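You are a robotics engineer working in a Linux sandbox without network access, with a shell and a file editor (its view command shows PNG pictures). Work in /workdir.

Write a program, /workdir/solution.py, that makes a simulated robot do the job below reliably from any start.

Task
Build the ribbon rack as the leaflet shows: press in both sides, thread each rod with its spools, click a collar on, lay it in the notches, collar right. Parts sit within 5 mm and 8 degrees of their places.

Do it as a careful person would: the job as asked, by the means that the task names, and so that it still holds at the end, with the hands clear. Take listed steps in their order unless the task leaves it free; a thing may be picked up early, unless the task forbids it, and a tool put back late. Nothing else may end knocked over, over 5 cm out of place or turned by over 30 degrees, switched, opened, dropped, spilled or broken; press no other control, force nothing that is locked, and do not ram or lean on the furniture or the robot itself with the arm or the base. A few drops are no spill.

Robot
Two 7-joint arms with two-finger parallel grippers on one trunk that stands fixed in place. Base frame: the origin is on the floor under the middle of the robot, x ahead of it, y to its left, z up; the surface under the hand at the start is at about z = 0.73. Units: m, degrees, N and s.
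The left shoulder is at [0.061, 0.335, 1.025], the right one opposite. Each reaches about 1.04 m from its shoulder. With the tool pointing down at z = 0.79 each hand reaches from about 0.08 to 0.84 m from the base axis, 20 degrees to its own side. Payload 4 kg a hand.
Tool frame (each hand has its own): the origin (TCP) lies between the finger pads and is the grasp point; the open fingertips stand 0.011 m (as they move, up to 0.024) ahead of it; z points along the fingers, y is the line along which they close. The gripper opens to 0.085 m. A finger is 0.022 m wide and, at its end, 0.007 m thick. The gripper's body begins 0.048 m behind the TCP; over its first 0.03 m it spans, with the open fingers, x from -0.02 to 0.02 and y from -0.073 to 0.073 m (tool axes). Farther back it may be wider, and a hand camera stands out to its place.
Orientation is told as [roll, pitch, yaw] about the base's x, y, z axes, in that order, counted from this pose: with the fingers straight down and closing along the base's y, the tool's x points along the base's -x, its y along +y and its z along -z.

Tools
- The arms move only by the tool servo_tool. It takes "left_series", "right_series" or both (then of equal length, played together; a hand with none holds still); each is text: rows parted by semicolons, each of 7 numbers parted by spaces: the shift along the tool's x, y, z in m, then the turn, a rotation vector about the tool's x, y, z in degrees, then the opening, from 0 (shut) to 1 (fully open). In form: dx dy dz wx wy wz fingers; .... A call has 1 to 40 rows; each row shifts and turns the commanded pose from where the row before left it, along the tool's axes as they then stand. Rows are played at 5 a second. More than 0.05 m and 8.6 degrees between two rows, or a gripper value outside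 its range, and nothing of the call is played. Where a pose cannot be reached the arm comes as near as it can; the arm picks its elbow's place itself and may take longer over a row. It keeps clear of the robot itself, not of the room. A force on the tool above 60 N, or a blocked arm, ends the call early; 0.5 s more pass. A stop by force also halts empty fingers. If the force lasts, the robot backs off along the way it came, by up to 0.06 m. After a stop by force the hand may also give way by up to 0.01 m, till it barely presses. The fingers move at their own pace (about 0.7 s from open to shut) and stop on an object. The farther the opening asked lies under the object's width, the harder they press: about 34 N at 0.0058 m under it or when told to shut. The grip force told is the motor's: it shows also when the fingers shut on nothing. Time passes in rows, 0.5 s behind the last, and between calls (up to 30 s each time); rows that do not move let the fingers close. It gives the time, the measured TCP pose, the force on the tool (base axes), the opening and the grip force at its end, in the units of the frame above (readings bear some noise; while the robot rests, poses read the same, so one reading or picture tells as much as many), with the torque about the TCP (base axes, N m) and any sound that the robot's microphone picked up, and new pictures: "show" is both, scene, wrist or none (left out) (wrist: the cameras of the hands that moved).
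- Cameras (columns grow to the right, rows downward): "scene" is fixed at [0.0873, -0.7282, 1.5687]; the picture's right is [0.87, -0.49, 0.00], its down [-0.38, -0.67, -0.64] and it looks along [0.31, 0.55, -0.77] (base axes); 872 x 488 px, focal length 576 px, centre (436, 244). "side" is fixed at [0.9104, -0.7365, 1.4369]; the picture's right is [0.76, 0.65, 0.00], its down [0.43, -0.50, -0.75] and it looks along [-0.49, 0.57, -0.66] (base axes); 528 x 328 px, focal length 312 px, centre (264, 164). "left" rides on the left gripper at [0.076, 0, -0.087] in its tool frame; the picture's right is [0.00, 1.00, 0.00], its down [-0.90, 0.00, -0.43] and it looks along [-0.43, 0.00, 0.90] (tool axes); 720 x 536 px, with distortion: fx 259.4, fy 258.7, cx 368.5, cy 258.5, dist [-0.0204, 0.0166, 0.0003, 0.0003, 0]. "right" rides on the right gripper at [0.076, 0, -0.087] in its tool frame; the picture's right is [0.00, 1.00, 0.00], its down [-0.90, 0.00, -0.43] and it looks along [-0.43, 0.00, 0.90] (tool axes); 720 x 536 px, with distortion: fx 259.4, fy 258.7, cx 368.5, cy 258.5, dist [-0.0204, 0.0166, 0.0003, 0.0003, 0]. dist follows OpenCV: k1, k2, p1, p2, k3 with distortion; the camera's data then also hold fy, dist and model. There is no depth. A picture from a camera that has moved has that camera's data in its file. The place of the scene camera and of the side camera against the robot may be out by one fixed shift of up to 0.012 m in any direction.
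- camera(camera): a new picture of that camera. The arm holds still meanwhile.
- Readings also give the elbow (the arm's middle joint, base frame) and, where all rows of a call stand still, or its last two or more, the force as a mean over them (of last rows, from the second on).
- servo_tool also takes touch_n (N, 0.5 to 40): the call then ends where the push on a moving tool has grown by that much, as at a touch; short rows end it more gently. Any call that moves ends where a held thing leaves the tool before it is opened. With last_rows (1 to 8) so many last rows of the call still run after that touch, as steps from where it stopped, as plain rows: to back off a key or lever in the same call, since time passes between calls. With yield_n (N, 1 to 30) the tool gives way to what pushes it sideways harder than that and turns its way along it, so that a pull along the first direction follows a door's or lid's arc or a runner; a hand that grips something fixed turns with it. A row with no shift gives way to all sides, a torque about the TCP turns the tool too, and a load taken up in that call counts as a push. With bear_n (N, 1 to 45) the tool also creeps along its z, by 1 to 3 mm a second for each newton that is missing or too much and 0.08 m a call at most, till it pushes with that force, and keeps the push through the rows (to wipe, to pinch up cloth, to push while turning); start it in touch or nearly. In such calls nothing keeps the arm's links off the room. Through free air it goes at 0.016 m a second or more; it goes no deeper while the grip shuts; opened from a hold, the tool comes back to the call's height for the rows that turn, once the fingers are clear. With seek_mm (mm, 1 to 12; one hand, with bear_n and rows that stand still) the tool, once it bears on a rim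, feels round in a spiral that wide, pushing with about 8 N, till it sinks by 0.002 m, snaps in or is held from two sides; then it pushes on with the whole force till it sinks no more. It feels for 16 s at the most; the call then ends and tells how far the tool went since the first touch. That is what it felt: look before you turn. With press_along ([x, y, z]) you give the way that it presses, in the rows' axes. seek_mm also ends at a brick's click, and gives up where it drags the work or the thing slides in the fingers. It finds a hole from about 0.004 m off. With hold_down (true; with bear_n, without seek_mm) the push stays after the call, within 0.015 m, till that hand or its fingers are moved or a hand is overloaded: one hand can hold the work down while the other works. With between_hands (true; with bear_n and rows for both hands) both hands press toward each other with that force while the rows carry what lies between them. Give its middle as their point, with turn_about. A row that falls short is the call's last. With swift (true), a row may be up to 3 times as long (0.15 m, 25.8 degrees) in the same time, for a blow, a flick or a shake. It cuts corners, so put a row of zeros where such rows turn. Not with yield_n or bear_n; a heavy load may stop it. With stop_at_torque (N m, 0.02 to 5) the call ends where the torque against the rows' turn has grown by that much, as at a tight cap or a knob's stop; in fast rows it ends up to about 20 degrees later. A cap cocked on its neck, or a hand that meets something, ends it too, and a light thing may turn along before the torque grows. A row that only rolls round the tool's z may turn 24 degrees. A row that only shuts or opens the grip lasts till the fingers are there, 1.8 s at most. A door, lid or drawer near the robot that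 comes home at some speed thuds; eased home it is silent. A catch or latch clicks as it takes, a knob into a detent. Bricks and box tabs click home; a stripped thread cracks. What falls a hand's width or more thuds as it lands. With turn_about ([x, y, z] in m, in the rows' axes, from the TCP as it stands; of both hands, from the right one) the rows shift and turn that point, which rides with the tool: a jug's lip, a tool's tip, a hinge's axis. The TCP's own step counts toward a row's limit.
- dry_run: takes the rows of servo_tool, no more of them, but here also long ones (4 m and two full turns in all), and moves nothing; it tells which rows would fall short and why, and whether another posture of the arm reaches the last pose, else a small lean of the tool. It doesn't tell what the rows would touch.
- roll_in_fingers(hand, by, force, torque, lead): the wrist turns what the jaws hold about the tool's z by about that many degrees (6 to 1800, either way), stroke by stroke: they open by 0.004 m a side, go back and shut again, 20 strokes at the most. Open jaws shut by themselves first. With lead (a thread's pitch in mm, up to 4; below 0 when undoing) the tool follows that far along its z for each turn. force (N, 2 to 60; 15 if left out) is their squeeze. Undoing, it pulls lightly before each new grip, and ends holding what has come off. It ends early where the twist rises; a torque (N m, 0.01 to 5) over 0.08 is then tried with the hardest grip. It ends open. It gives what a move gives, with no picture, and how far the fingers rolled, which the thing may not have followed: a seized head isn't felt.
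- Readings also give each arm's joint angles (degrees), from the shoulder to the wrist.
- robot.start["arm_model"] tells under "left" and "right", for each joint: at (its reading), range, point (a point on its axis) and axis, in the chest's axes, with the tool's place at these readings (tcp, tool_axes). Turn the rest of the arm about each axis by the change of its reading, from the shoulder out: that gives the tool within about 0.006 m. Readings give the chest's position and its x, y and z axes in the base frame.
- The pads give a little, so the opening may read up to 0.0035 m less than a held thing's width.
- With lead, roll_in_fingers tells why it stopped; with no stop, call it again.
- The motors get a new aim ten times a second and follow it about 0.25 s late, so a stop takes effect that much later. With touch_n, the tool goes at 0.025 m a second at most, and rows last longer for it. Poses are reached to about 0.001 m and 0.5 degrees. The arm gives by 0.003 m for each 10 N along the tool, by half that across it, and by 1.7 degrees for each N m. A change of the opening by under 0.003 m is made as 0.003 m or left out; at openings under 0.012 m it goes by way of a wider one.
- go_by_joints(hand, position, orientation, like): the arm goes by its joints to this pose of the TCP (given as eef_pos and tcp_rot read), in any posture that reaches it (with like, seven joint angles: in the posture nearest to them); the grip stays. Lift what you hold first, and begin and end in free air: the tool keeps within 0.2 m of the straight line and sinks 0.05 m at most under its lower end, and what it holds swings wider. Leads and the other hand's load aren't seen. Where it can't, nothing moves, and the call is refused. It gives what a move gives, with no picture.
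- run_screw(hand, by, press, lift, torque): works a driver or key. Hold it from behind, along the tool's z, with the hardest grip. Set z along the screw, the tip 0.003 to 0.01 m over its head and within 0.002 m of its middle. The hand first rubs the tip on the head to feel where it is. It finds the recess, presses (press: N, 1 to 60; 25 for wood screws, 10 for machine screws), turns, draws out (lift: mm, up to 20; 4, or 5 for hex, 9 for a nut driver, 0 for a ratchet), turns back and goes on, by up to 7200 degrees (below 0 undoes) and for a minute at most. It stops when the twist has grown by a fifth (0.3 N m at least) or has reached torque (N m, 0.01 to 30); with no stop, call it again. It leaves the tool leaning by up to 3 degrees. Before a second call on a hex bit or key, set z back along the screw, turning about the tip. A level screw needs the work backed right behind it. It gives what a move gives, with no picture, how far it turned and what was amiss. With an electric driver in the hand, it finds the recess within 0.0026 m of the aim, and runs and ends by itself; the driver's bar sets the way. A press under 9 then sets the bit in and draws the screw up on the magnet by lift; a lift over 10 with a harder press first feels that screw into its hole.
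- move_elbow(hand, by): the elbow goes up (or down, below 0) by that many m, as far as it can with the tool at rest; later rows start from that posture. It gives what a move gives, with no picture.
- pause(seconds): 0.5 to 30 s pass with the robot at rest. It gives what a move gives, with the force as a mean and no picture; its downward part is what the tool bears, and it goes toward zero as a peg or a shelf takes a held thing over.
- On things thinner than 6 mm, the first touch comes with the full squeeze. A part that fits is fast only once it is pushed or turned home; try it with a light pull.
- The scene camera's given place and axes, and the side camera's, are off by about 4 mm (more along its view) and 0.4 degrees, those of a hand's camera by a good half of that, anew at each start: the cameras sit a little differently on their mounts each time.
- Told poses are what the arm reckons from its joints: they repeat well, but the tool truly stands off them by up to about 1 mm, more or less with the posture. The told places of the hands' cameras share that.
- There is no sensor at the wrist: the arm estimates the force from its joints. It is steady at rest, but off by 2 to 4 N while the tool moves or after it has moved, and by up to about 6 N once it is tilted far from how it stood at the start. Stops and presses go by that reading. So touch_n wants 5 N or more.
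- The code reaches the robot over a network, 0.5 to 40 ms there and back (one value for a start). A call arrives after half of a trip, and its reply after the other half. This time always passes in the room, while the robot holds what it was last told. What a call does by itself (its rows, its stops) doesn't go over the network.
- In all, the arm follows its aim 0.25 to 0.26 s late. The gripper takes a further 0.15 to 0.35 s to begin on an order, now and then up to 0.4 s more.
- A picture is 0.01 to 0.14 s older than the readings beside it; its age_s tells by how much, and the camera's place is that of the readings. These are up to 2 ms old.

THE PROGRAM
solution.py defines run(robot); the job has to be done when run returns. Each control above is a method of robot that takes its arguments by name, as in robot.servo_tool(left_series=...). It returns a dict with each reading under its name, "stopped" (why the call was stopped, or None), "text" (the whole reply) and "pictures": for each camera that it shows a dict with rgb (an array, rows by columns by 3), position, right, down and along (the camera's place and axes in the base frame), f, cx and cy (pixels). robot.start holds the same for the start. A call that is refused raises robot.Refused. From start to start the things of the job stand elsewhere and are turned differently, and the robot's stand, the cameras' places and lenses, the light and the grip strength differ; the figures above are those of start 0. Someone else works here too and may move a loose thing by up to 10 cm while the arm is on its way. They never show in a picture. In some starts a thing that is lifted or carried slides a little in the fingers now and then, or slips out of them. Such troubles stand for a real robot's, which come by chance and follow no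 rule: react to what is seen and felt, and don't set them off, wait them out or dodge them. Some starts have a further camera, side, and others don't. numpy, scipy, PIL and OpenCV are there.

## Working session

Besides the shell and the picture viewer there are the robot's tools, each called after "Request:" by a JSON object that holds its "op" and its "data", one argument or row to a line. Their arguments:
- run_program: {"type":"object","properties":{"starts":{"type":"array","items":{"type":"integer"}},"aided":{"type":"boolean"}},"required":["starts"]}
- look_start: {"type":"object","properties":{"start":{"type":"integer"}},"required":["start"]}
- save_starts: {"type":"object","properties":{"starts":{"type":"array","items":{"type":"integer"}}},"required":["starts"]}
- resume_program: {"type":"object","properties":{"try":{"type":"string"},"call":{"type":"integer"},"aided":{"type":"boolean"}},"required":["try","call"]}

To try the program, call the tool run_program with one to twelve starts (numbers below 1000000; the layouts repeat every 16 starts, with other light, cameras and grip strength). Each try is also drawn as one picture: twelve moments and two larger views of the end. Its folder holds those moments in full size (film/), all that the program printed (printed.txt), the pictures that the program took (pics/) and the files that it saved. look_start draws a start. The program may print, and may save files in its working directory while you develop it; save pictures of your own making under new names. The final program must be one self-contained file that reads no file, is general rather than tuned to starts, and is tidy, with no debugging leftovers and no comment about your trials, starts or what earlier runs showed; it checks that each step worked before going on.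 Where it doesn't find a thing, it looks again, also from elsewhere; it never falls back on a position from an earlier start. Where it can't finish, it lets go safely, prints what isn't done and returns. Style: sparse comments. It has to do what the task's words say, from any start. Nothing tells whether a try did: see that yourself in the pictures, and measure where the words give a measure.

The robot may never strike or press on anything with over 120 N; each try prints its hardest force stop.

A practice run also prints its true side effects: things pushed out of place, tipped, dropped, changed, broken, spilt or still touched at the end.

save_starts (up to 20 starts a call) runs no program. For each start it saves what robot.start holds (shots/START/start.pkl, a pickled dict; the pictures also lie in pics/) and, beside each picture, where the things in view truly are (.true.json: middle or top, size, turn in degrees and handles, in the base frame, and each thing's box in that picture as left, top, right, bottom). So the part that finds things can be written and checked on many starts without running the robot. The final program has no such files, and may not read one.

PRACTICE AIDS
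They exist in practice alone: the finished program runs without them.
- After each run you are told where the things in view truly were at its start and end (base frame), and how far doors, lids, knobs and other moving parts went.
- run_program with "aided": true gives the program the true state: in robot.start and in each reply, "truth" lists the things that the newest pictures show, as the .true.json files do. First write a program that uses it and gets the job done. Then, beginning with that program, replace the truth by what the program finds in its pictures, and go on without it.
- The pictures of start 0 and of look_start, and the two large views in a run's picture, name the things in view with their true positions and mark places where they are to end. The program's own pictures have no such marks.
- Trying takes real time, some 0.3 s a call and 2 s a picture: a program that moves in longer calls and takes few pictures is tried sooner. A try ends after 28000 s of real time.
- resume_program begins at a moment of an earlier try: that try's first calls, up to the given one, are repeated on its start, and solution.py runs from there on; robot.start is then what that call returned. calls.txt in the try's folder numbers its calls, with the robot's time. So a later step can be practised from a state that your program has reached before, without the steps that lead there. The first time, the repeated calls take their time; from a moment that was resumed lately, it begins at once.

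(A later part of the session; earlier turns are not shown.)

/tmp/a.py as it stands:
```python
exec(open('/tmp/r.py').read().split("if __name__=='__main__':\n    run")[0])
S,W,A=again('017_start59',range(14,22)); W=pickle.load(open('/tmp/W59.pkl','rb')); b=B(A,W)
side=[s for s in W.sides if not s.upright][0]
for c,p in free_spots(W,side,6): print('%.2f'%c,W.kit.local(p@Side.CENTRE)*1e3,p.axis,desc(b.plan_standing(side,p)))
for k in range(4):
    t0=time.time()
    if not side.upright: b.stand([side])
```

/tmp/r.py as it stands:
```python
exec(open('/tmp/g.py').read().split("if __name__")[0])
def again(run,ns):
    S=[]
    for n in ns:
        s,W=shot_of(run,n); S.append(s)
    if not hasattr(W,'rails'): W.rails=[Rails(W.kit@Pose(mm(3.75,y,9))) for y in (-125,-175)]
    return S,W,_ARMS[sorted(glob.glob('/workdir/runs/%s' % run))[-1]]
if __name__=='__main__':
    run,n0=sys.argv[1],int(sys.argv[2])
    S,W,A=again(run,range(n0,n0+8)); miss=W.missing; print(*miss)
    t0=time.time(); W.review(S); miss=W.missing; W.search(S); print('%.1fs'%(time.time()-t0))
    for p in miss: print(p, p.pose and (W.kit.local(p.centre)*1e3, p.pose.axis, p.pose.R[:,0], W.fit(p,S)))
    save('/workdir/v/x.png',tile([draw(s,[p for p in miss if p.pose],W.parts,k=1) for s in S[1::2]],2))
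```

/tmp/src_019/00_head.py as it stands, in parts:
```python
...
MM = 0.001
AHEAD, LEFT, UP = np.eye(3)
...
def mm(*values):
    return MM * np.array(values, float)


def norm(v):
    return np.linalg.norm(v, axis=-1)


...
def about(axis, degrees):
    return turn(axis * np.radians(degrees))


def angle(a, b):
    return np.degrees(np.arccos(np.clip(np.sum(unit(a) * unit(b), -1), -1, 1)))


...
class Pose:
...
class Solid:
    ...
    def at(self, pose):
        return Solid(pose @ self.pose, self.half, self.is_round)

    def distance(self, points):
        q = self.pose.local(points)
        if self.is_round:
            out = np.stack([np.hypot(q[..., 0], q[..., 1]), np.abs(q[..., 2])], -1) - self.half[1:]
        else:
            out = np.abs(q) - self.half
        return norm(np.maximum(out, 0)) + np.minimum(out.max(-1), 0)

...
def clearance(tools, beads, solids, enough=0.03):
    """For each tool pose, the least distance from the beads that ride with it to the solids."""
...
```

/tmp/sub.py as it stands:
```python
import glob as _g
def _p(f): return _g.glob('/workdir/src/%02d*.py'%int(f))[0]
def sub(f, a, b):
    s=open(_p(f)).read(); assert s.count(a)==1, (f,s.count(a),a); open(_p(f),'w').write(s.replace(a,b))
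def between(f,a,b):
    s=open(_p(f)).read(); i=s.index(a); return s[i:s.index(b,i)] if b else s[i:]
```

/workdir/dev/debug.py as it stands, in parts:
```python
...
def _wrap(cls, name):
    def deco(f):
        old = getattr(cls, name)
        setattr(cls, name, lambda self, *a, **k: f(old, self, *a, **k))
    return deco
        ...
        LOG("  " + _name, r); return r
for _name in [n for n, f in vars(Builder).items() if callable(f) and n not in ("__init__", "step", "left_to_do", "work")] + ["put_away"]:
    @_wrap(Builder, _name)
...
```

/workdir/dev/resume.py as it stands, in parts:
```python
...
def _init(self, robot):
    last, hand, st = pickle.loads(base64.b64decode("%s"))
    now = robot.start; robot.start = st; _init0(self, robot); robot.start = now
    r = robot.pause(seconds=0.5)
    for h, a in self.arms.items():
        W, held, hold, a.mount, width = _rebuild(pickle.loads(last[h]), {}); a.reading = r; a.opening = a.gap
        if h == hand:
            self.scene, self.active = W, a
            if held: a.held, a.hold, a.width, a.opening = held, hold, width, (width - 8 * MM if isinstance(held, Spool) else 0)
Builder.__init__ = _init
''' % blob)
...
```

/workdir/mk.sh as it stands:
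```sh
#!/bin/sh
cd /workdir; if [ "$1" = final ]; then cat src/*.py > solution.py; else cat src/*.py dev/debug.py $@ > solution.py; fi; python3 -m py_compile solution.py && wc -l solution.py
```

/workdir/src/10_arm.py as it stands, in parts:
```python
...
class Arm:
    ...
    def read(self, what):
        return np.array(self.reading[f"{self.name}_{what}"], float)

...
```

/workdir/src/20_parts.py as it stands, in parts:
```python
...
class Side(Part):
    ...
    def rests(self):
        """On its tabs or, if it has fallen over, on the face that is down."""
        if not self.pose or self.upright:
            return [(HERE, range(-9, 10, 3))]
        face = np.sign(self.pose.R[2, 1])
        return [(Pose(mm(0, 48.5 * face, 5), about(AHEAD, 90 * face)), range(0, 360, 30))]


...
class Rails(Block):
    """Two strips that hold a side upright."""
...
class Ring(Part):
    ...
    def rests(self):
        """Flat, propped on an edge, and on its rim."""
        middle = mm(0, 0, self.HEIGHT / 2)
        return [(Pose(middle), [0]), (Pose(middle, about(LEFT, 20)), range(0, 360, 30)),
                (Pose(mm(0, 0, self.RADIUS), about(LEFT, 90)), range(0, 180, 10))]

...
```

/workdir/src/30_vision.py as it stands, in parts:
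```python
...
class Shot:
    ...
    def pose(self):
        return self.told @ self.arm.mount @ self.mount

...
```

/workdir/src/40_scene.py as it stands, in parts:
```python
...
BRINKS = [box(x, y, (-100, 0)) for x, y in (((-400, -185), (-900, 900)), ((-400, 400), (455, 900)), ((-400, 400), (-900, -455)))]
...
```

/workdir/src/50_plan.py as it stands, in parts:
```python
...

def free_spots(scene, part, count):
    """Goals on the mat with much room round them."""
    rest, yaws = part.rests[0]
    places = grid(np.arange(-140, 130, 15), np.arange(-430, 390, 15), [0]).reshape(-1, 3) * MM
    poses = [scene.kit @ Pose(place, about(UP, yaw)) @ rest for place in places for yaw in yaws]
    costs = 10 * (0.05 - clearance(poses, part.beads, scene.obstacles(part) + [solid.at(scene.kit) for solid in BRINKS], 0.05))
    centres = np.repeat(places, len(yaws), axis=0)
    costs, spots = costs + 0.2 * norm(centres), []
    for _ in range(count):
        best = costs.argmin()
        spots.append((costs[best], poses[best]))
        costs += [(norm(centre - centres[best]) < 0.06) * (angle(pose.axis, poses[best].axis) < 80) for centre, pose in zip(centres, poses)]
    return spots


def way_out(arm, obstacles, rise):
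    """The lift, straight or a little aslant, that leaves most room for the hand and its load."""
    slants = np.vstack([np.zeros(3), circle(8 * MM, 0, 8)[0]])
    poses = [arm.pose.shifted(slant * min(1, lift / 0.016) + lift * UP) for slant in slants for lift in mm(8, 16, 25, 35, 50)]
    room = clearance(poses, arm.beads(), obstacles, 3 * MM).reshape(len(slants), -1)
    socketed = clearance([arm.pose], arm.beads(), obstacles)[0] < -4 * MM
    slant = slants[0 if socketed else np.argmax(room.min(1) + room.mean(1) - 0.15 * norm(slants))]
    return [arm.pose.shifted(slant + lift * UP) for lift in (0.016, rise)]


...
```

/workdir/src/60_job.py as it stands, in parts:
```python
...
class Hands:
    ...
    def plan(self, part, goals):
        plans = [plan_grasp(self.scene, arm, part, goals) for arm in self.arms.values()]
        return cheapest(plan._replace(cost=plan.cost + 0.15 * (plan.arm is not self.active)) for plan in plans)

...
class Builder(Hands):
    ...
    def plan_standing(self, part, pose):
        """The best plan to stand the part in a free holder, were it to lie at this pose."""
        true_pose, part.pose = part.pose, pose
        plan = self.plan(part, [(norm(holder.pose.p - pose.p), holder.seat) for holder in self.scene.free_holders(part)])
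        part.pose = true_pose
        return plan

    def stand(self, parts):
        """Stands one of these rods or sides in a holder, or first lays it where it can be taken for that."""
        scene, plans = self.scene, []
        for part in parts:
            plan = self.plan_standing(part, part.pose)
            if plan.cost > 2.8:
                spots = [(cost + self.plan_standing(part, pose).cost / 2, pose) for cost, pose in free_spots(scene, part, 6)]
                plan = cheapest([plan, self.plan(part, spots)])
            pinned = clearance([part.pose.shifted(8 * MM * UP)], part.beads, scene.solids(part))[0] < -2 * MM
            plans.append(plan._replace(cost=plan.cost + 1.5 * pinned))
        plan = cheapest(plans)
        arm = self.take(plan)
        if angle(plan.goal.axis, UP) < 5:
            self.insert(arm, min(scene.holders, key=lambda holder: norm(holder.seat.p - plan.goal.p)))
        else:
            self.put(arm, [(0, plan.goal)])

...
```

```bash
cd /workdir && export OMP_NUM_THREADS=1 OPENBLAS_NUM_THREADS=1 && cat > /tmp/e.py <<'E'
exec(open('/tmp/sub.py').read())
sub(50,between(50,'def free_spots','def way_out'),'''def free_spots(scene, part, count):
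    """Goals with much room round them: on the mat or, for a side, on the base."""
    rest, yaws = part.rests[0]
    floors = [(scene.kit, np.arange(-140, 130, 15), np.arange(-430, 390, 15))]
    if isinstance(part, Side):
        floors.append((scene.base.pose, np.arange(-15, 31, 15), np.arange(-45, 46, 15)))
    poses, room = [], []
    for floor, xs, ys in floors:
        obstacles = scene.obstacles(part) + [solid.at(scene.kit) for solid in BRINKS]
        obstacles = [solid for solid in obstacles if floor is scene.kit or solid.distance(floor @ mm(0, 0, -5)) > 0]
        here = [floor @ Pose(mm(x, y, 0), about(UP, yaw)) @ rest for x in xs for y in ys for yaw in yaws]
        poses, room = poses + here, np.r_[room, clearance(here, part.beads, obstacles, 0.05)]
    centres, axes = np.array([pose @ part.CENTRE for pose in poses]), np.array([pose.axis for pose in poses])
    costs, spots = 10 * (0.05 - room) + 0.2 * norm(centres - scene.kit.p) + 100 * (room < 3 * MM), []
    for _ in range(count):
        best = costs.argmin()
        spots.append((10 * (0.05 - room[best]) + 100 * (room[best] < 3 * MM), poses[best]))
        costs += np.maximum(1 - norm(centres - centres[best]) / 0.09, 0) * (angle(axes, axes[best]) < 80)
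    return spots


''')
sub(60,'for cost, pose in free_spots(scene, part, 6)]','for cost, pose in spots]')
sub(60,'''                spots = [(cost + self''','''                spots = free_spots(scene, part, 6 if isinstance(part, Rod) else 30)
                spots = [(cost + self''')
E
python3 /tmp/e.py; sed -i 's/free_spots(W,side,6)/free_spots(W,side,30)/' /tmp/a.py; python3 /tmp/a.py
```

```text
0.17 [30.02 -0.1  22.64] [-0.5   0.87 -0.  ] NONE
0.20 [30.02 -0.1  22.64] [-0. -1.  0.] r 2.9 269/29+ h-37 d42 t120 o77
0.27 [ 0.02 -0.11 22.64] [ 1. -0.  0.] NONE
0.39 [115. 365.   5.] [0.5  0.87 0.  ] NONE
0.43 [-125. -175.    5.] [ 1. -0.  0.] NONE
0.41 [115. 365.   5.] [-0. -1.  0.] r 2.8 269/30+ h329 d52 t120 o77
0.41 [-14.96 -45.12  22.66] [-1.  0. -0.] r 2.8 179/45- h33 d80 t89 o77
0.24 [30.01 44.9  22.62] [ 0.  1. -0.] NONE
0.25 [30.01 44.9  22.62] [-0. -1.  0.] r 2.6 269/44- h4 d41 t135 o77
0.28 [ 30.04 -45.1   22.66] [ 0.  1. -0.] NONE
0.28 [ 30.04 -45.1   22.66] [-0. -1.  0.] r 2.5 269/29- h-79 d41 t120 o77
0.41 [ 30.04 -45.1   22.66] [ 1. -0.  0.] NONE
0.46 [115. 335.   5.] [0.5  0.87 0.  ] NONE
0.39 [-14.98  14.88  22.63] [-1.  0. -0.] NONE
0.46 [100. 350.   5.] [-0.87 -0.5   0.  ] r 1.6 209/45+ h391 d22 t110 o77
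0.39 [-14.98  14.88  22.63] [ 1. -0.  0.] NONE
0.45 [-125. -160.    5.] [ 1. -0.  0.] NONE
0.41 [ 30.04 -45.1   22.66] [-1.  0. -0.] r 2.9 179/45- h33 d37 t89 o77
0.35 [15.01 44.89 22.62] [ 0.  1. -0.] NONE
0.35 [15.01 44.89 22.62] [-0. -1.  0.] r 3.2 269/44- h4 d56 t135 o77
0.35 [ 15.04 -45.11  22.66] [ 0.  1. -0.] r 3.2 89/30+ h23 d71 t60 o77
0.35 [ 15.04 -45.11  22.66] [-0. -1.  0.] r 2.5 269/29+ h-79 d56 t120 o77
0.41 [-14.96 -45.12  22.66] [ 1. -0.  0.] NONE
0.44 [100. 380.   5.] [0.5  0.87 0.  ] NONE
0.39 [30.02 14.9  22.64] [ 1. -0.  0.] NONE
0.43 [115. 350.   5.] [-0. -1.  0.] NONE
0.39 [30.02 14.9  22.64] [-1.  0. -0.] NONE
0.43 [-125. -175.    5.] [ 1. -0.  0.] NONE
0.24 [30.01 44.9  22.62] [ 0.  1. -0.] NONE
0.25 [30.01 44.9  22.62] [-0. -1.  0.] r 2.6 269/44- h4 d41 t135 o77
   take [ 7. 32. 23.] l 3.3 99/0+ h45 d22 t90 o85 -> [100. 350.   5.] [-0.9 -0.5  0. ] 21s
   take [100. 350.   5.] r 1.6 209/45+ h102 d63 t44 o77 -> [   4. -125.   48.] [-0.  0.  1.] 0s
```

```bash
cd /workdir && export OMP_NUM_THREADS=1 OPENBLAS_NUM_THREADS=1 && cat > /tmp/e.py <<'E'
exec(open('/tmp/sub.py').read())
sub(50,between(50,'    costs, spots = 10 * (0.05 - room)','    return spots'),'''    costs = 10 * (0.05 - room) + 2 * np.maximum(1 - room / 0.012, 0) + 100 * (room < 2 * MM)
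    ranks, spots = costs + 0.2 * norm(centres - scene.kit.p), []
    for _ in range(count):
        best = ranks.argmin()
        spots.append((costs[best], poses[best]))
        ranks += 3 * np.maximum(1 - norm(centres - centres[best]) / 0.06, 0) * (angle(axes, axes[best]) < 80)
''')
sub(60,'''            if plan.cost > 2.8:
                spots = free_spots(scene, part, 6 if isinstance(part, Rod) else 30)
                spots = [(cost + self.plan_standing(part, pose).cost / 2, pose) for cost, pose in spots]
''','''            bearable, count = (2.8, 6) if isinstance(part, Rod) else (4.2, 30)
            if plan.cost > bearable:
                spots = [(cost + self.plan_standing(part, pose).cost / 2, pose) for cost, pose in free_spots(scene, part, count)]
''')
s=open('/workdir/dev/resume.py').read()
s=s.replace("            self.scene, self.active = W, a\n","            self.scene, self.active = W, a\n            if not hasattr(W, 'rails'): W.rails = [Rails(W.kit @ Pose(mm(3.75, y, 9))) for y in (-125, -175)]\n")
open('/workdir/dev/resume.py','w').write(s)
s=open('/workdir/dev/debug.py').read()
s=s.replace('''("__init__", "step", "left_to_do", "work")] + ["put_away"]''','''("__init__", "step", "left_to_do", "work", "plan_standing")] + ["put_away"]''')
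open('/workdir/dev/debug.py','w').write(s)
E
python3 /tmp/e.py; python3 /tmp/a.py | tail -3; cat > /tmp/stop.py <<'E'
@_wrap(Builder, "thread")
def _(old, self, rod):
    self.checked = True
E
python3 dev/resume.py 017_start59 14 /tmp/stop.py
```

```text
0.35 [15.02 14.89 22.63] [-0. -1.  0.] r 3.4 269/29+ h-22 d56 t120 o77
   take [ 7. 32. 23.] l 4.4 99/0- h45 d22 t90 o85 -> [30. 45. 23.] [-0. -1.  0.] 20s
   take [30. 45. 23.] r 2.6 269/44- h105 d63 t45 o77 -> [   4. -125.   48.] [-0.  0.  1.] 0s
2148 solution.py
call 66
```

Request:
{"op": "resume_program", "data": {
  "try": "017_start59",
  "call": 66
}}

```text
start 59: the program ran to its end; ended at 362 s after 130 calls; force stops 0; side effects: none; picture: runs/020_start59/film.png
truly, at the start (base frame, m): spool rod middle [0.469, 0.035, 0.815], turned -90.0 degrees; red ribbon spool middle [0.541, -0.338, 0.75], turned 157.0 degrees; gold ribbon spool middle [0.564, 0.255, 0.75], turned -90.0 degrees; green ribbon spool middle [0.553, -0.447, 0.75], turned -33.0 degrees; white ribbon spool middle [0.659, 0.17, 0.75], turned -90.0 degrees; spool rod middle [0.569, 0.035, 0.815], turned -90.0 degrees; blue ribbon spool middle [0.489, 0.188, 0.75], turned -99.0 degrees; white ribbon spool middle [0.435, -0.516, 0.75], turned 11.0 degrees; pink ribbon spool middle [0.469, 0.255, 0.75], turned -90.0 degrees; red ribbon spool middle [0.71, 0.344, 0.749], turned -159.0 degrees; spool rod middle [0.636, 0.04, 0.811], turned -93.0 degrees; green ribbon spool middle [0.564, 0.17, 0.75], turned -90.0 degrees; pink ribbon spool middle [0.435, -0.409, 0.75], turned 16.0 degrees; gold ribbon spool middle [0.688, -0.448, 0.75], turned 122.0 degrees; blue ribbon spool middle [0.633, -0.355, 0.75],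 turned -135.0 degrees; stepped rack side middle [0.579, -0.225, 0.787], turned -90.0 degrees
truly, at the end (base frame, m): spool rod middle [0.469, 0.035, 0.815], turned -90.0 degrees; red ribbon spool middle [0.541, -0.338, 0.75], turned 157.0 degrees; gold ribbon spool middle [0.564, 0.255, 0.75], turned -90.0 degrees; green ribbon spool middle [0.553, -0.447, 0.75], turned -33.0 degrees; white ribbon spool middle [0.659, 0.17, 0.75], turned -90.0 degrees; spool rod middle [0.569, 0.035, 0.815], turned -90.0 degrees; blue ribbon spool middle [0.489, 0.188, 0.75], turned -99.0 degrees; white ribbon spool middle [0.435, -0.516, 0.75], turned 11.0 degrees; pink ribbon spool middle [0.469, 0.255, 0.75], turned -90.0 degrees; red ribbon spool middle [0.71, 0.344, 0.749], turned -159.0 degrees; spool rod middle [0.669, 0.036, 0.815], turned -86.0 degrees; green ribbon spool middle [0.564, 0.17, 0.75], turned -90.0 degrees; pink ribbon spool middle [0.435, -0.409, 0.75], turned 16.0 degrees; gold ribbon spool middle [0.688, -0.448, 0.75], turned 122.0 degrees; blue ribbon spool middle [0.633, -0.355, 0.75], turned -135.0 degrees; stepped rack side middle [0.577, -0.161, 0.795], turned -90.0 degrees
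OK []
```

```bash
cd /workdir && cut -c1-220 $(ls -d runs/*_start59 | tail -1)/log.txt | grep -v "  shot"
```

```text
 135.0 LOOK_AGAIN
 180.4   review 0/0 0/0 0/0 0/0 0/0 0/0 0/0 0/0 69/977 74/699 77/693 77/632 66/711 89/431 90/415 88/413 91/605 80/481 81/482 91/530 89/218 82/614 79/397 84/228 70/487 81/337 77/298 76/151 lost
 180.4   search side (array([ 6.7, 32.5, 23. ]), array([-0.,  1., -0.]))
 180.4 STAND 1
 180.4   TAKE side [ 6.7 32.5 23. ] 4.38 left az100 tilt0 cam-0.0 in part [-18.  -13.   45.5] open 85
 214.4   fit side 72/100 moved [ 0.3 -1.5  1. ] tilt 89.6
 231.7   measure az252 tilt0 cam+0.0 hold [-0.2 -0.5 -0.3] [-0.   0.2 -0.2] gap 70.0 supports 72/100 78/59 78/59 41/51 34/57 26/38 15/45
 233.5      left [47.3 47.3 40.7] F [-0.4 -2.  -0.8] gap 70.0 
 235.2      left [48.5 46.7 36.6] F [-2.5 -0.4  4.3] gap 70.0 
 236.3      left [48.7 46.6 36.5] F [-2.1  0.   5.7] gap 70.0 
 236.3   lower None
 240.3   fit side 77/85 moved [ 0.5 -0.2  0.6] tilt 89.5
 240.3 STAND 1
 240.3   TAKE side [30.5 44.6 23.2] 2.54 right az269 tilt44 cam-0.7 in part [ 61.5 -14.8 104.8] open 77
 249.8   fit side 74/132 moved [-1.4  1.1 -0.2] tilt 90.2
 265.1   fit rails 93/22 moved [0. 0. 0.] tilt 0.0
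 265.1   measure az270 tilt45 cam+0.7 hold [-1.2 -0.1  1. ] [-0.   0.3 -0. ] gap 60.8 supports 82/105 82/105 30/100 42/120 23/89 25/121 93/22
 266.6      right [  65.2 -140.1  121. ] F [ 0.8  1.  -1.1] gap 60.8 
 268.7      right [  65.4 -141.   110.4] F [-0.1 -0.4  1.7] gap 60.8 
 270.0      right [  65.6 -140.9  106.9] F [-0.4 -0.1  0.8] gap 60.8 
 270.0   lower None
 273.2   fit side 77/100 moved [ 0.5  0.4 -0.2] tilt 0.0
 273.2 PRESS_SIDE left
 273.2   TAKE side [   4.  -175.3   48.3] 1.04 right az161 tilt0 cam+0.0 in part [22.  0. 76.] open 18
 277.1   fit side 78/136 moved [-0.1  1.2 -0.2] tilt 0.0
 289.6   fit base 98/119 moved [-0.3  1.4  0.2] tilt 0.0
 289.6   measure az290 tilt0 cam-0.0 hold [-0.6 -0.  -0.1] [0.1 0.1 0.1] gap 9.9 supports 84/71 84/71 51/43 30/57 23/61 22/45 98/119
 291.6      right [26.6 62.9 98.6] F [-1.9 -0.6  1.3] gap 9.9 
 293.3      right [26.2 63.1 92.6] F [-1.3 -1.2  3.1] gap 9.9 stopped in row 6 (right hand): the force on the tool changed by as much as was asked; the commanded pose now lies on the row's line, as far along as the tool 
 294.4      right [25.8 63.2 99.3] F [-2.  -0.8  0.3] gap 9.9 
 295.6      right [27.7 62.7 99. ] F [-1.2 -0.9  0.2] gap 9.9 
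 297.4      right [27.7 63.  94.2] F [-1.6 -1.4  0.2] gap 9.9 stopped in row 7 (right hand): the force on the tool changed by as much as was asked; the commanded pose now lies on the row's line, as far along as the tool 
 298.5      right [ 27.3  63.1 100.9] F [-1.2  0.2  0.2] gap 9.9 
 299.6      right [24.9 62.4 99. ] F [-0.9 -0.9  0.3] gap 9.9 
 301.7      right [24.5 62.9 88.7] F [-1.2  0.9  0.3] gap 9.9 
 303.0      right [24.7 63.1 84.1] F [-1.6 -0.4  3.3] gap 9.9 
 303.0   lower None
 304.1      right [25.  63.2 84. ] F [-2.1 -0.9  6.6] gap 9.9 
 305.2      right [25.2 63.4 83.8] F [-1.9 -1.3  9.1] gap 9.9 
 306.3      right [24.8 62.8 83.2] F [-3.4 -2.8 12.2] gap 9.9  heard: snap
 307.4      right [24.8 62.8 83.2] F [-1.6 -1.6  6.1] gap 9.9 
 307.4   press True
 311.0   fit base 91/220 moved [-0.5 -0.1 -0.6] tilt 0.0
 311.0 PRESS_SIDE right
 311.0   TAKE side [   4.3 -124.6   48.3] 0.01 right az210 tilt0 cam+0.0 in part [22.  0. 76.] open 26
 314.7   fit side 81/126 moved [ 0.8  0.4 -0.2] tilt 0.0
 325.0   fit base 79/169 moved [0.4 0.1 0.2] tilt 0.0
 325.0   measure az40 tilt0 cam-0.0 hold [-0.4  0.  -0.1] [ 0.1  0.2 -0.1] gap 9.9 supports 86/71 86/71 58/42 33/72 27/53 22/46 79/169
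 327.0      right [ 25.8 -60.4  98.4] F [-1.8 -1.3  2.1] gap 9.9 
 329.1      right [ 26.7 -60.1  88.7] F [-1.5 -0.4  0.7] gap 9.9 
 330.4      right [ 26.6 -60.1  84.2] F [-1.4 -0.3  0.6] gap 9.9 
 330.4   lower None
 331.5      right [ 26.8 -60.1  84.1] F [-2.3 -0.6  4. ] gap 9.9 
 332.6      right [ 26.8 -59.9  84. ] F [-2.3 -1.2  8.3] gap 9.9 
 333.7      right [ 26.9 -59.8  83.9] F [-3.4 -1.5 11.6] gap 9.9 
 334.8      right [ 26.8 -59.9  83.8] F [-4.6 -1.2 16. ] gap 9.9 
 335.9      right [ 26.8 -59.7  83.8] F [-6.5 -2.4 19.6] gap 9.9 
 337.0      right [ 26.7 -59.8  83.7] F [-7.6 -2.2 24. ] gap 9.9 
 338.1      right [ 26.7 -59.7  83.7] F [-9.2 -2.6 27.3] gap 9.9 
 339.2      right [ 27.1 -59.8  81.9] F [-10.3  -3.1  29.6] gap 9.9 
 340.3      right [ 28.1 -59.9  79.7] F [-9.4 -3.3 29.3] gap 9.9 
 341.4      right [ 28.1 -59.8  78. ] F [-8.9 -3.8 29.5] gap 9.9 
 342.5      right [ 29.  -59.9  75.8] F [-8.9 -3.2 29.5] gap 9.9 
 343.6      right [ 29.7 -59.8  72.8] F [-7.8 -4.6 30.5] gap 9.9 
 344.7      right [ 29.9 -59.8  70.8] F [-6.2 -2.9 30.8] gap 9.9 
 345.8      right [ 30.3 -60.   69.1] F [-6.1 -3.4 31.1] gap 9.9 
 346.9      right [ 30.5 -59.9  66.5] F [-5.7 -3.1 31.2] gap 9.9 
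 348.0      right [ 30.9 -60.   64.1] F [-4.  -4.5 31.1] gap 9.9 
 349.1      right [ 31.4 -59.8  62. ] F [-4.5 -3.1 30.4] gap 9.9 
 350.2      right [ 31.1 -60.4  57.4] F [-5.2 -2.8 28.9] gap 9.9  heard: snap
 351.6      right [ 30.1 -60.3  57.5] F [ 1.3 -0.8  8.1] gap 9.9 
 352.6      right [ 28.9 -60.5  57.6] F [ 2.5 -1.1  3.6] gap 9.9 
 352.6   press True
 356.5   fit base 77/238 moved [-1.5  0.2  0.2] tilt 0.0
 356.5 WITHDRAW
 361.8 END [] cpu 34
```

```bash
cd /workdir && ls && wc -l src/*.py && cat mk.sh && cat src/00_head.py src/10_arm.py
```

```text
__pycache__
dev
lib0.py
mk.sh
mont.py
pics
runs
shots
solution.py
src
start0
v
  227 src/00_head.py
  162 src/10_arm.py
  299 src/20_parts.py
  341 src/30_vision.py
  298 src/40_scene.py
  210 src/50_plan.py
  463 src/60_job.py
 2000 total
#!/bin/sh
cd /workdir; if [ "$1" = final ]; then cat src/*.py > solution.py; else cat src/*.py dev/debug.py $@ > solution.py; fi; python3 -m py_compile solution.py && wc -l solution.py
"""Builds the ribbon rack: two sides pressed into the base, three threaded rods in their notches."""
import collections
import contextlib
import copy
import functools
import itertools

import cv2
import numpy as np
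from scipy import ndimage
from scipy.spatial.transform import Rotation

MM = 0.001
AHEAD, LEFT, UP = np.eye(3)
TOOL_DOWN = np.diag([-1.0, 1.0, -1.0])
CAMERA_ON_TOOL = np.array([0.076, 0.0, -0.087])
FULL_GAP = 0.085


class Trouble(Exception):
    """A step did not work out; it may be tried again."""


# ---------------------------------------------------------------- geometry

def vec(*values):
    return np.array(values, float)


def mm(*values):
    return MM * np.array(values, float)


def norm(v):
    return np.linalg.norm(v, axis=-1)


def unit(v):
    return v / np.maximum(norm(v), 1e-12)[..., None]


def grid(*axes):
    return np.stack(np.meshgrid(*axes, indexing="ij"), -1)


def turn(rotvec):
    return cv2.Rodrigues(np.asarray(rotvec, float))[0]


def turn_of(R):
    return Rotation.from_matrix(R).as_rotvec()


def about(axis, degrees):
    return turn(axis * np.radians(degrees))


def angle(a, b):
    return np.degrees(np.arccos(np.clip(np.sum(unit(a) * unit(b), -1), -1, 1)))


def swing(a, b):
    """The least turn that takes direction a to direction b."""
    axis = np.cross(unit(a), unit(b))
    if norm(axis) < 1e-9:
        axis = np.cross(a, [0.3, 0.5, 0.8])
    return about(unit(axis), angle(a, b))


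def leaning(azimuth, tilt, camera_on_top=True):
    """Tool axes with the hand `tilt` degrees off the vertical, toward `azimuth` from its fingers."""
    flip = TOOL_DOWN if camera_on_top else np.diag([1.0, -1.0, -1.0])
    return about(UP, azimuth) @ about(LEFT, tilt) @ flip


class Pose:
    def __init__(self, p, R=None):
        self.p = np.array(p, float)
        self.R = np.eye(3) if R is None else np.array(R, float)

    def __matmul__(self, other):
        if isinstance(other, Pose):
            return Pose(self.p + self.R @ other.p, self.R @ other.R)
        return np.asarray(other, float) @ self.R.T + self.p

    @property
    def inv(self):
        return Pose(-self.R.T @ self.p, self.R.T)

    @property
    def axis(self):
        return self.R[:, 2]

    def local(self, points):
        return (np.asarray(points, float) - self.p) @ self.R

    def shifted(self, by):
        return Pose(self.p + by, self.R)

    def advanced(self, by):
        return self.shifted(by * self.axis)

    def nudged(self, twist):
        return Pose(self.p + twist[:3], turn(twist[3:]) @ self.R)

    def twist_to(self, other):
        return np.r_[other.p - self.p, turn_of(other.R @ self.R.T)]


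HERE = Pose(np.zeros(3))


def spun(axis, degrees):
    return Pose(np.zeros(3), about(axis, degrees))


class Solid:
    """A box, or a cylinder along its own z."""

    def __init__(self, pose, half, is_round=False):
        self.pose, self.half, self.is_round = pose, np.array(half, float), is_round

    def at(self, pose):
        return Solid(pose @ self.pose, self.half, self.is_round)

    def distance(self, points):
        q = self.pose.local(points)
        if self.is_round:
            out = np.stack([np.hypot(q[..., 0], q[..., 1]), np.abs(q[..., 2])], -1) - self.half[1:]
        else:
            out = np.abs(q) - self.half
        return norm(np.maximum(out, 0)) + np.minimum(out.max(-1), 0)

    def hides(self, eye, points, grown):
        half = self.half + grown
        start = self.pose.local(eye)
        ray = self.pose.local(points) - start + 1e-12
        near, far = (-half - start) / ray, (half - start) / ray
        enter, leave = np.minimum(near, far), np.maximum(near, far)
        if self.is_round:
            a, b = np.sum(ray[:, :2] ** 2, 1), ray[:, :2] @ start[:2]
            root = np.sqrt(np.maximum(b * b - a * (start[:2] @ start[:2] - half[0] ** 2), 0))
            enter[:, :2], leave[:, :2] = ((-b - root) / a)[:, None], ((-b + root) / a)[:, None]
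        return np.maximum(enter.max(1), 0) < np.minimum(leave.min(1), 1)

    def beads(self):
        """Balls (x, y, z, radius) that fill the solid, with bare points on its corners."""
        r = self.half.min()
        steps = [np.linspace(r - h, h - r, 1 + int(np.ceil(1.4 * (h - r) / r))) for h in self.half]
        centres = np.array(list(itertools.product(*steps)))
        corners = np.array(list(itertools.product((-1, 1), repeat=3))) * self.half
        if self.is_round:
            spokes = circle(1, 0, 12)[0]
            if self.half[0] > r:
                centres = spokes * (self.half[0] - r)
            corners = np.vstack([spokes * self.half[0] + end * self.half[2] * UP for end in (-1, 1)])
        return np.c_[self.pose @ np.vstack([centres, corners]), [r] * len(centres) + [0] * len(corners)]


def box(x, y, z):
    """From the spans along x, y and z in mm."""
    spans = np.sort(mm(x, y, z))
    return Solid(Pose(spans.mean(1)), np.ptp(spans, axis=1) / 2)


def drum(radius, low, high):
    return Solid(Pose(mm(0, 0, (low + high) / 2)), mm(radius, radius, (high - low) / 2), True)


def circle(radius, height, count):
    """Points on a circle round z, and its tangents there."""
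    a = np.arange(count) * 2 * np.pi / count
    spokes = np.c_[np.cos(a), np.sin(a), 0 * a]
    return radius * spokes + height * UP, np.cross(UP, spokes)


def line(a, b, spacing):
    count = max(1, int(norm(b - a) / spacing))
    share = (np.arange(count) + 1) / (count + 1)
    return a + share[:, None] * (b - a), np.tile(unit(b - a), (count, 1))


def clearance(tools, beads, solids, enough=0.03):
    """For each tool pose, the least distance from the beads that ride with it to the solids."""
    R, p = np.array([t.R for t in tools]), np.array([t.p for t in tools])
    points = (beads[:, :3] @ R.transpose(0, 2, 1) + p[:, None]).reshape(-1, 3)
    radii = np.tile(beads[:, 3], len(tools))
    low, high = (points - radii[:, None] - enough).T.copy(), (points + radii[:, None] + enough).T.copy()
    least = np.full(len(points), enough)
    for solid in solids:
        extent = np.abs(solid.pose.R) @ solid.half
        near = np.flatnonzero(low[2] < solid.pose.p[2] + extent[2])
        for i in (1, 0):
            near = near[(low[i, near] < solid.pose.p[i] + extent[i]) & (high[i, near] > solid.pose.p[i] - extent[i])]
        if len(near):
            least[near] = np.minimum(least[near], solid.distance(points[near]) - radii[near])
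    return least.reshape(len(tools), -1).min(1)


# ---------------------------------------------------------------- the hand's shape

def fingertip(gap):
    """How far the fingertips stand ahead of the TCP."""
    return np.interp(gap, mm(0, 20, 40, 55, 70, 85), mm(24, 23.7, 22, 19.7, 16.2, 11))


@functools.lru_cache(None)
def hand_solids(gap_mm):
    """Fingers, palm, camera and wrist in the tool frame."""
    def link(a, b, width, thickness):
        a, b = mm(0, *a), mm(0, *b)
        return Solid(Pose((a + b) / 2, swing(UP, b - a)), [width * MM / 2, thickness * MM / 2, norm(b - a) / 2 + 4 * MM])

    h, t = gap_mm / 2, fingertip(gap_mm * MM) / MM
    elbow = (58 + 8 * gap_mm / 85, -65 - 25 * gap_mm / 85)
    finger = [box((-11, 11), (h, h + 7), (t - 37, t - 3)), box((-7, 7), (h, h + 7), (t - 7, t)),
              box((-9, 9), (h + 3, h + 14), (t - 42, t - 6)), link((h + 9, t - 30), (h + 26, t - 50), 24, 13),
              link((h + 26, t - 50), elbow, 28, 14), link((13, -78), (h + 7.5, t - 44), 40, 12)]
    body = [box((-20, 20), (-26, 26), (-90, -49)), box((-20, 20), (-62, 62), (-108, -68)), drum(38, -150, -88),
            drum(48, -350, -135), box((62, 96), (-20, 20), (-117, -84)), box((30, 80), (-20, 20), (-140, -100)),
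            box((-56, -30), (-20, 20), (-120, -82)), box((30, 80), (-47, 47), (-165, -138))]
    return finger + [part.at(spun(UP, 180)) for part in finger] + body


@functools.lru_cache(None)
def hand_beads(gap_mm):
    return np.vstack([solid.beads() for solid in hand_solids(gap_mm)])


# ---------------------------------------------------------------- one arm

def turns(angles):
    """Turns about z, y and z in a row, for an array of such triples."""
    return Rotation.from_euler("ZYZ", angles, degrees=True).as_matrix()


def resample(path, step, degrees):
    """Poses along the path, at most so far apart, easing in and out."""
    twists = [a.twist_to(b) for a, b in zip(path, path[1:])]
    ends = np.cumsum([0] + [max(norm(t[:3]) / step, np.degrees(norm(t[3:])) / degrees, 1e-6) for t in twists])
    pace = np.ones(int(np.ceil(ends[-1] + 0.99)) if ends[-1] > 0.5 else 1)
    pace[[0, -1]] = 0.5
    poses = []
    for s in np.cumsum(pace) / pace.sum() * ends[-1]:
        i = min(np.searchsorted(ends, s) - 1, len(twists) - 1)
        poses.append(path[i].nudged(twists[i] * (s - ends[i]) / (ends[i + 1] - ends[i])))
    return poses


def camera_pose(picture):
    axes = np.transpose([picture[key] for key in ("right", "down", "along")])
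    return Pose(picture["position"], Rotation.from_matrix(axes).as_matrix())


class Arm:
    MOUNT_SPREAD = 3, 0.5

    def __init__(self, robot, name):
        self.robot, self.name, self.reading = robot, name, robot.start
        self.opening = min(self.gap, FULL_GAP)
        self.bias = np.zeros(6)
        self.lens = Pose(CAMERA_ON_TOOL, self.pose.R.T @ camera_pose(robot.start["pictures"][name]).R)
        self.mount = HERE
        self.held = self.hold = self.width = None
        self.heard, self.shunned = "", []
        model = robot.start["arm_model"][name]
        chest = Pose(robot.start["chest position"], np.transpose(robot.start["chest axes"]))
        points, axes = chest @ model["point"], np.array(model["axis"]) @ chest.R.T
        self.shoulder = points[1]
        links = np.diff([points[1], points[3], points[5], chest @ model["tcp"]], axis=0)
        self.lengths = norm(links)
        self.signs = np.sign([axes[0] @ UP, 1, 1, 1, axes[4] @ links[1], 1, axes[6] @ links[2]])

    def read(self, what):
        return np.array(self.reading[f"{self.name}_{what}"], float)

    @property
    def pose(self):
        axes = Rotation.from_euler("xyz", self.read("tcp_rot"), degrees=True).as_matrix()
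        return Pose(self.read("eef_pos"), axes @ TOOL_DOWN).nudged(self.bias)

    @property
    def gap(self):
        return float(self.read("finger_gap"))

    @property
    def force(self):
        return self.read("contact_force")

    @property
    def joints(self):
        return self.read("joint angles") * self.signs

    def wrists(self, tools):
        """Where the wrist is at these poses, seen from the shoulder."""
        return np.array([tool.p - self.lengths[2] * tool.axis for tool in tools]) - self.shoulder

    def postures(self, tools):
        """Joint angles that reach these poses with the elbow up."""
        R, wrist = np.array([tool.R for tool in tools]), self.wrists(tools)
        upper, fore, _ = self.lengths
        elbow = np.arccos(np.clip((norm(wrist) ** 2 - upper ** 2 - fore ** 2) / (2 * upper * fore), -1, 1))
        lift = np.arctan2(norm(wrist[:, :2]), wrist[:, 2]) - np.arctan2(fore * np.sin(elbow), upper + fore * np.cos(elbow))
        heading, lift, elbow = np.degrees([np.arctan2(wrist[:, 1], wrist[:, 0]), lift, elbow])
        M = turns(np.c_[heading, lift + elbow, 0 * lift]).transpose(0, 2, 1) @ R
        rest = [np.arctan2(M[:, 1, 2], M[:, 0, 2]), np.arccos(np.clip(M[:, 2, 2], -1, 1)), np.arctan2(-M[:, 2, 1], M[:, 2, 0])]
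        return np.c_[heading, lift, 0 * lift, elbow, np.degrees(rest).T]

    def strain(self, tools):
        """0 for poses that come easily, above 1 for those out of reach or too near the other arm."""
        _, lift, _, elbow, twist, bend, roll = self.postures(tools).T
        apart = norm(self.wrists(tools)[:, :2] + self.shoulder[:2] * [0, 2])
        across = -np.sign(self.shoulder[1]) * np.array([tool.p[1] for tool in tools])
        return np.max([(30 - lift) / 22, (45 - elbow) / 27, (elbow - 120) / 22, (np.abs(twist) - 100) / 60,
                       (bend - 90) / 22, (25 - bend) / 30, (np.abs(roll) - 125) / 40, (0.34 - apart) / 0.12,
                       (across - 0.25) / 0.22, 0 * lift], axis=0)

    def effort(self, start, tools):
        """The cost of turning the wrist from the start to each of these poses."""
        return 0.001 * np.abs(self.postures(tools) - self.postures([start]))[:, 4:].sum(1)

    def drawn_in(self, tool):
        """The pose, drawn toward the shoulder as far as it takes to keep the elbow bent."""
        wrist = self.wrists([tool])[0]
        limit = np.sqrt(max((0.99 * self.lengths[:2].sum()) ** 2 - wrist[2] ** 2, 0))
        return tool.shifted(min(limit - norm(wrist[:2]), 0) * unit(wrist * [1, 1, 0]))

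    def sweep(self, goal, count):
        """The tool's poses if all joints turned evenly from here to the goal."""
        joints = self.joints
        for i in (1, 5):
            if joints[i] < 0:
                joints[i - 1:i + 2] = (joints[i - 1:i + 2] * [1, -1, 1] + [360, 180, 360]) % 360 - 180
        q = np.linspace(joints, self.postures([goal])[0], count)
        upper = turns(q[:, :3])
        fore = upper @ turns(q[:, 2:5] * [0, 1, 0])
        hand = fore @ turns(q[:, 4:] + [0, 0, 180])
        poses = list(map(Pose, self.shoulder + np.stack([upper, fore, hand], -1)[:, :, 2] @ self.lengths, hand))
        errors = np.linspace(poses[0].twist_to(self.pose), poses[-1].twist_to(goal), count)
        return [pose.nudged(error) for pose, error in zip(poses, errors)]

    def rows(self, start, poses):
        rows = [[*a.local(b.p), *np.degrees(turn_of(a.R.T @ b.R)), self.opening / FULL_GAP]
                for a, b in zip([start] + poses, poses)]
        return {f"{self.name}_series": ";".join(" ".join(f"{value:.5f}" for value in row) for row in rows)}

    def note(self, reading):
        self.reading = reading
        self.heard += "".join(text for text in reading["text"].splitlines() if text.startswith("heard"))
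        return reading["stopped"]

    def play(self, poses, **options):
        """Returns why the rows were stopped, if they were."""
        start = self.pose
        for i in range(0, len(poses), 40):
            stopped = self.note(self.robot.servo_tool(**self.rows(start, poses[i:i + 40]), **options))
            if stopped:
                return stopped
            start = poses[i:i + 40][-1]

    def reaches(self, path):
        poses = resample([self.pose] + path, 0.08, 20)
        reply = self.robot.dry_run(**self.rows(self.pose, poses[::-1][::1 + len(poses) // 40][::-1]))
        return "would fall short" not in reply["text"]

    def move(self, *path, speed=0.2, **options):
        poses = resample([self.pose, *path], speed / 5, 6.5 if self.held else 8)
        return self.play(poses + poses[-1:] * 2, **options)

    def shift(self, by, speed=0.1, **options):
        return self.move(self.pose.shifted(by), speed=speed, **options)

    def swing_to(self, target):
        orientation = Rotation.from_matrix(target.R @ TOOL_DOWN).as_euler("xyz", degrees=True)
        like = self.postures([target])[0] * self.signs
        try:
            return self.note(self.robot.go_by_joints(hand=self.name, position=target.p.tolist(),
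                                                     orientation=orientation.tolist(), like=like.tolist()))
        except self.robot.Refused as refusal:
            return str(refusal)

    def set_fingers(self, opening):
        self.opening = float(np.clip(opening, 0, FULL_GAP))
        self.play([self.pose] * 3)

    def beads(self, *gaps):
        """The hand as it is, and at these other gaps, with its load."""
        beads = [hand_beads(gap) for gap in {round(gap / MM) for gap in (self.gap, *gaps)}]
        return np.vstack(beads + [solid.at(self.hold).beads() for solid in (self.held.shape if self.held else [])])
```

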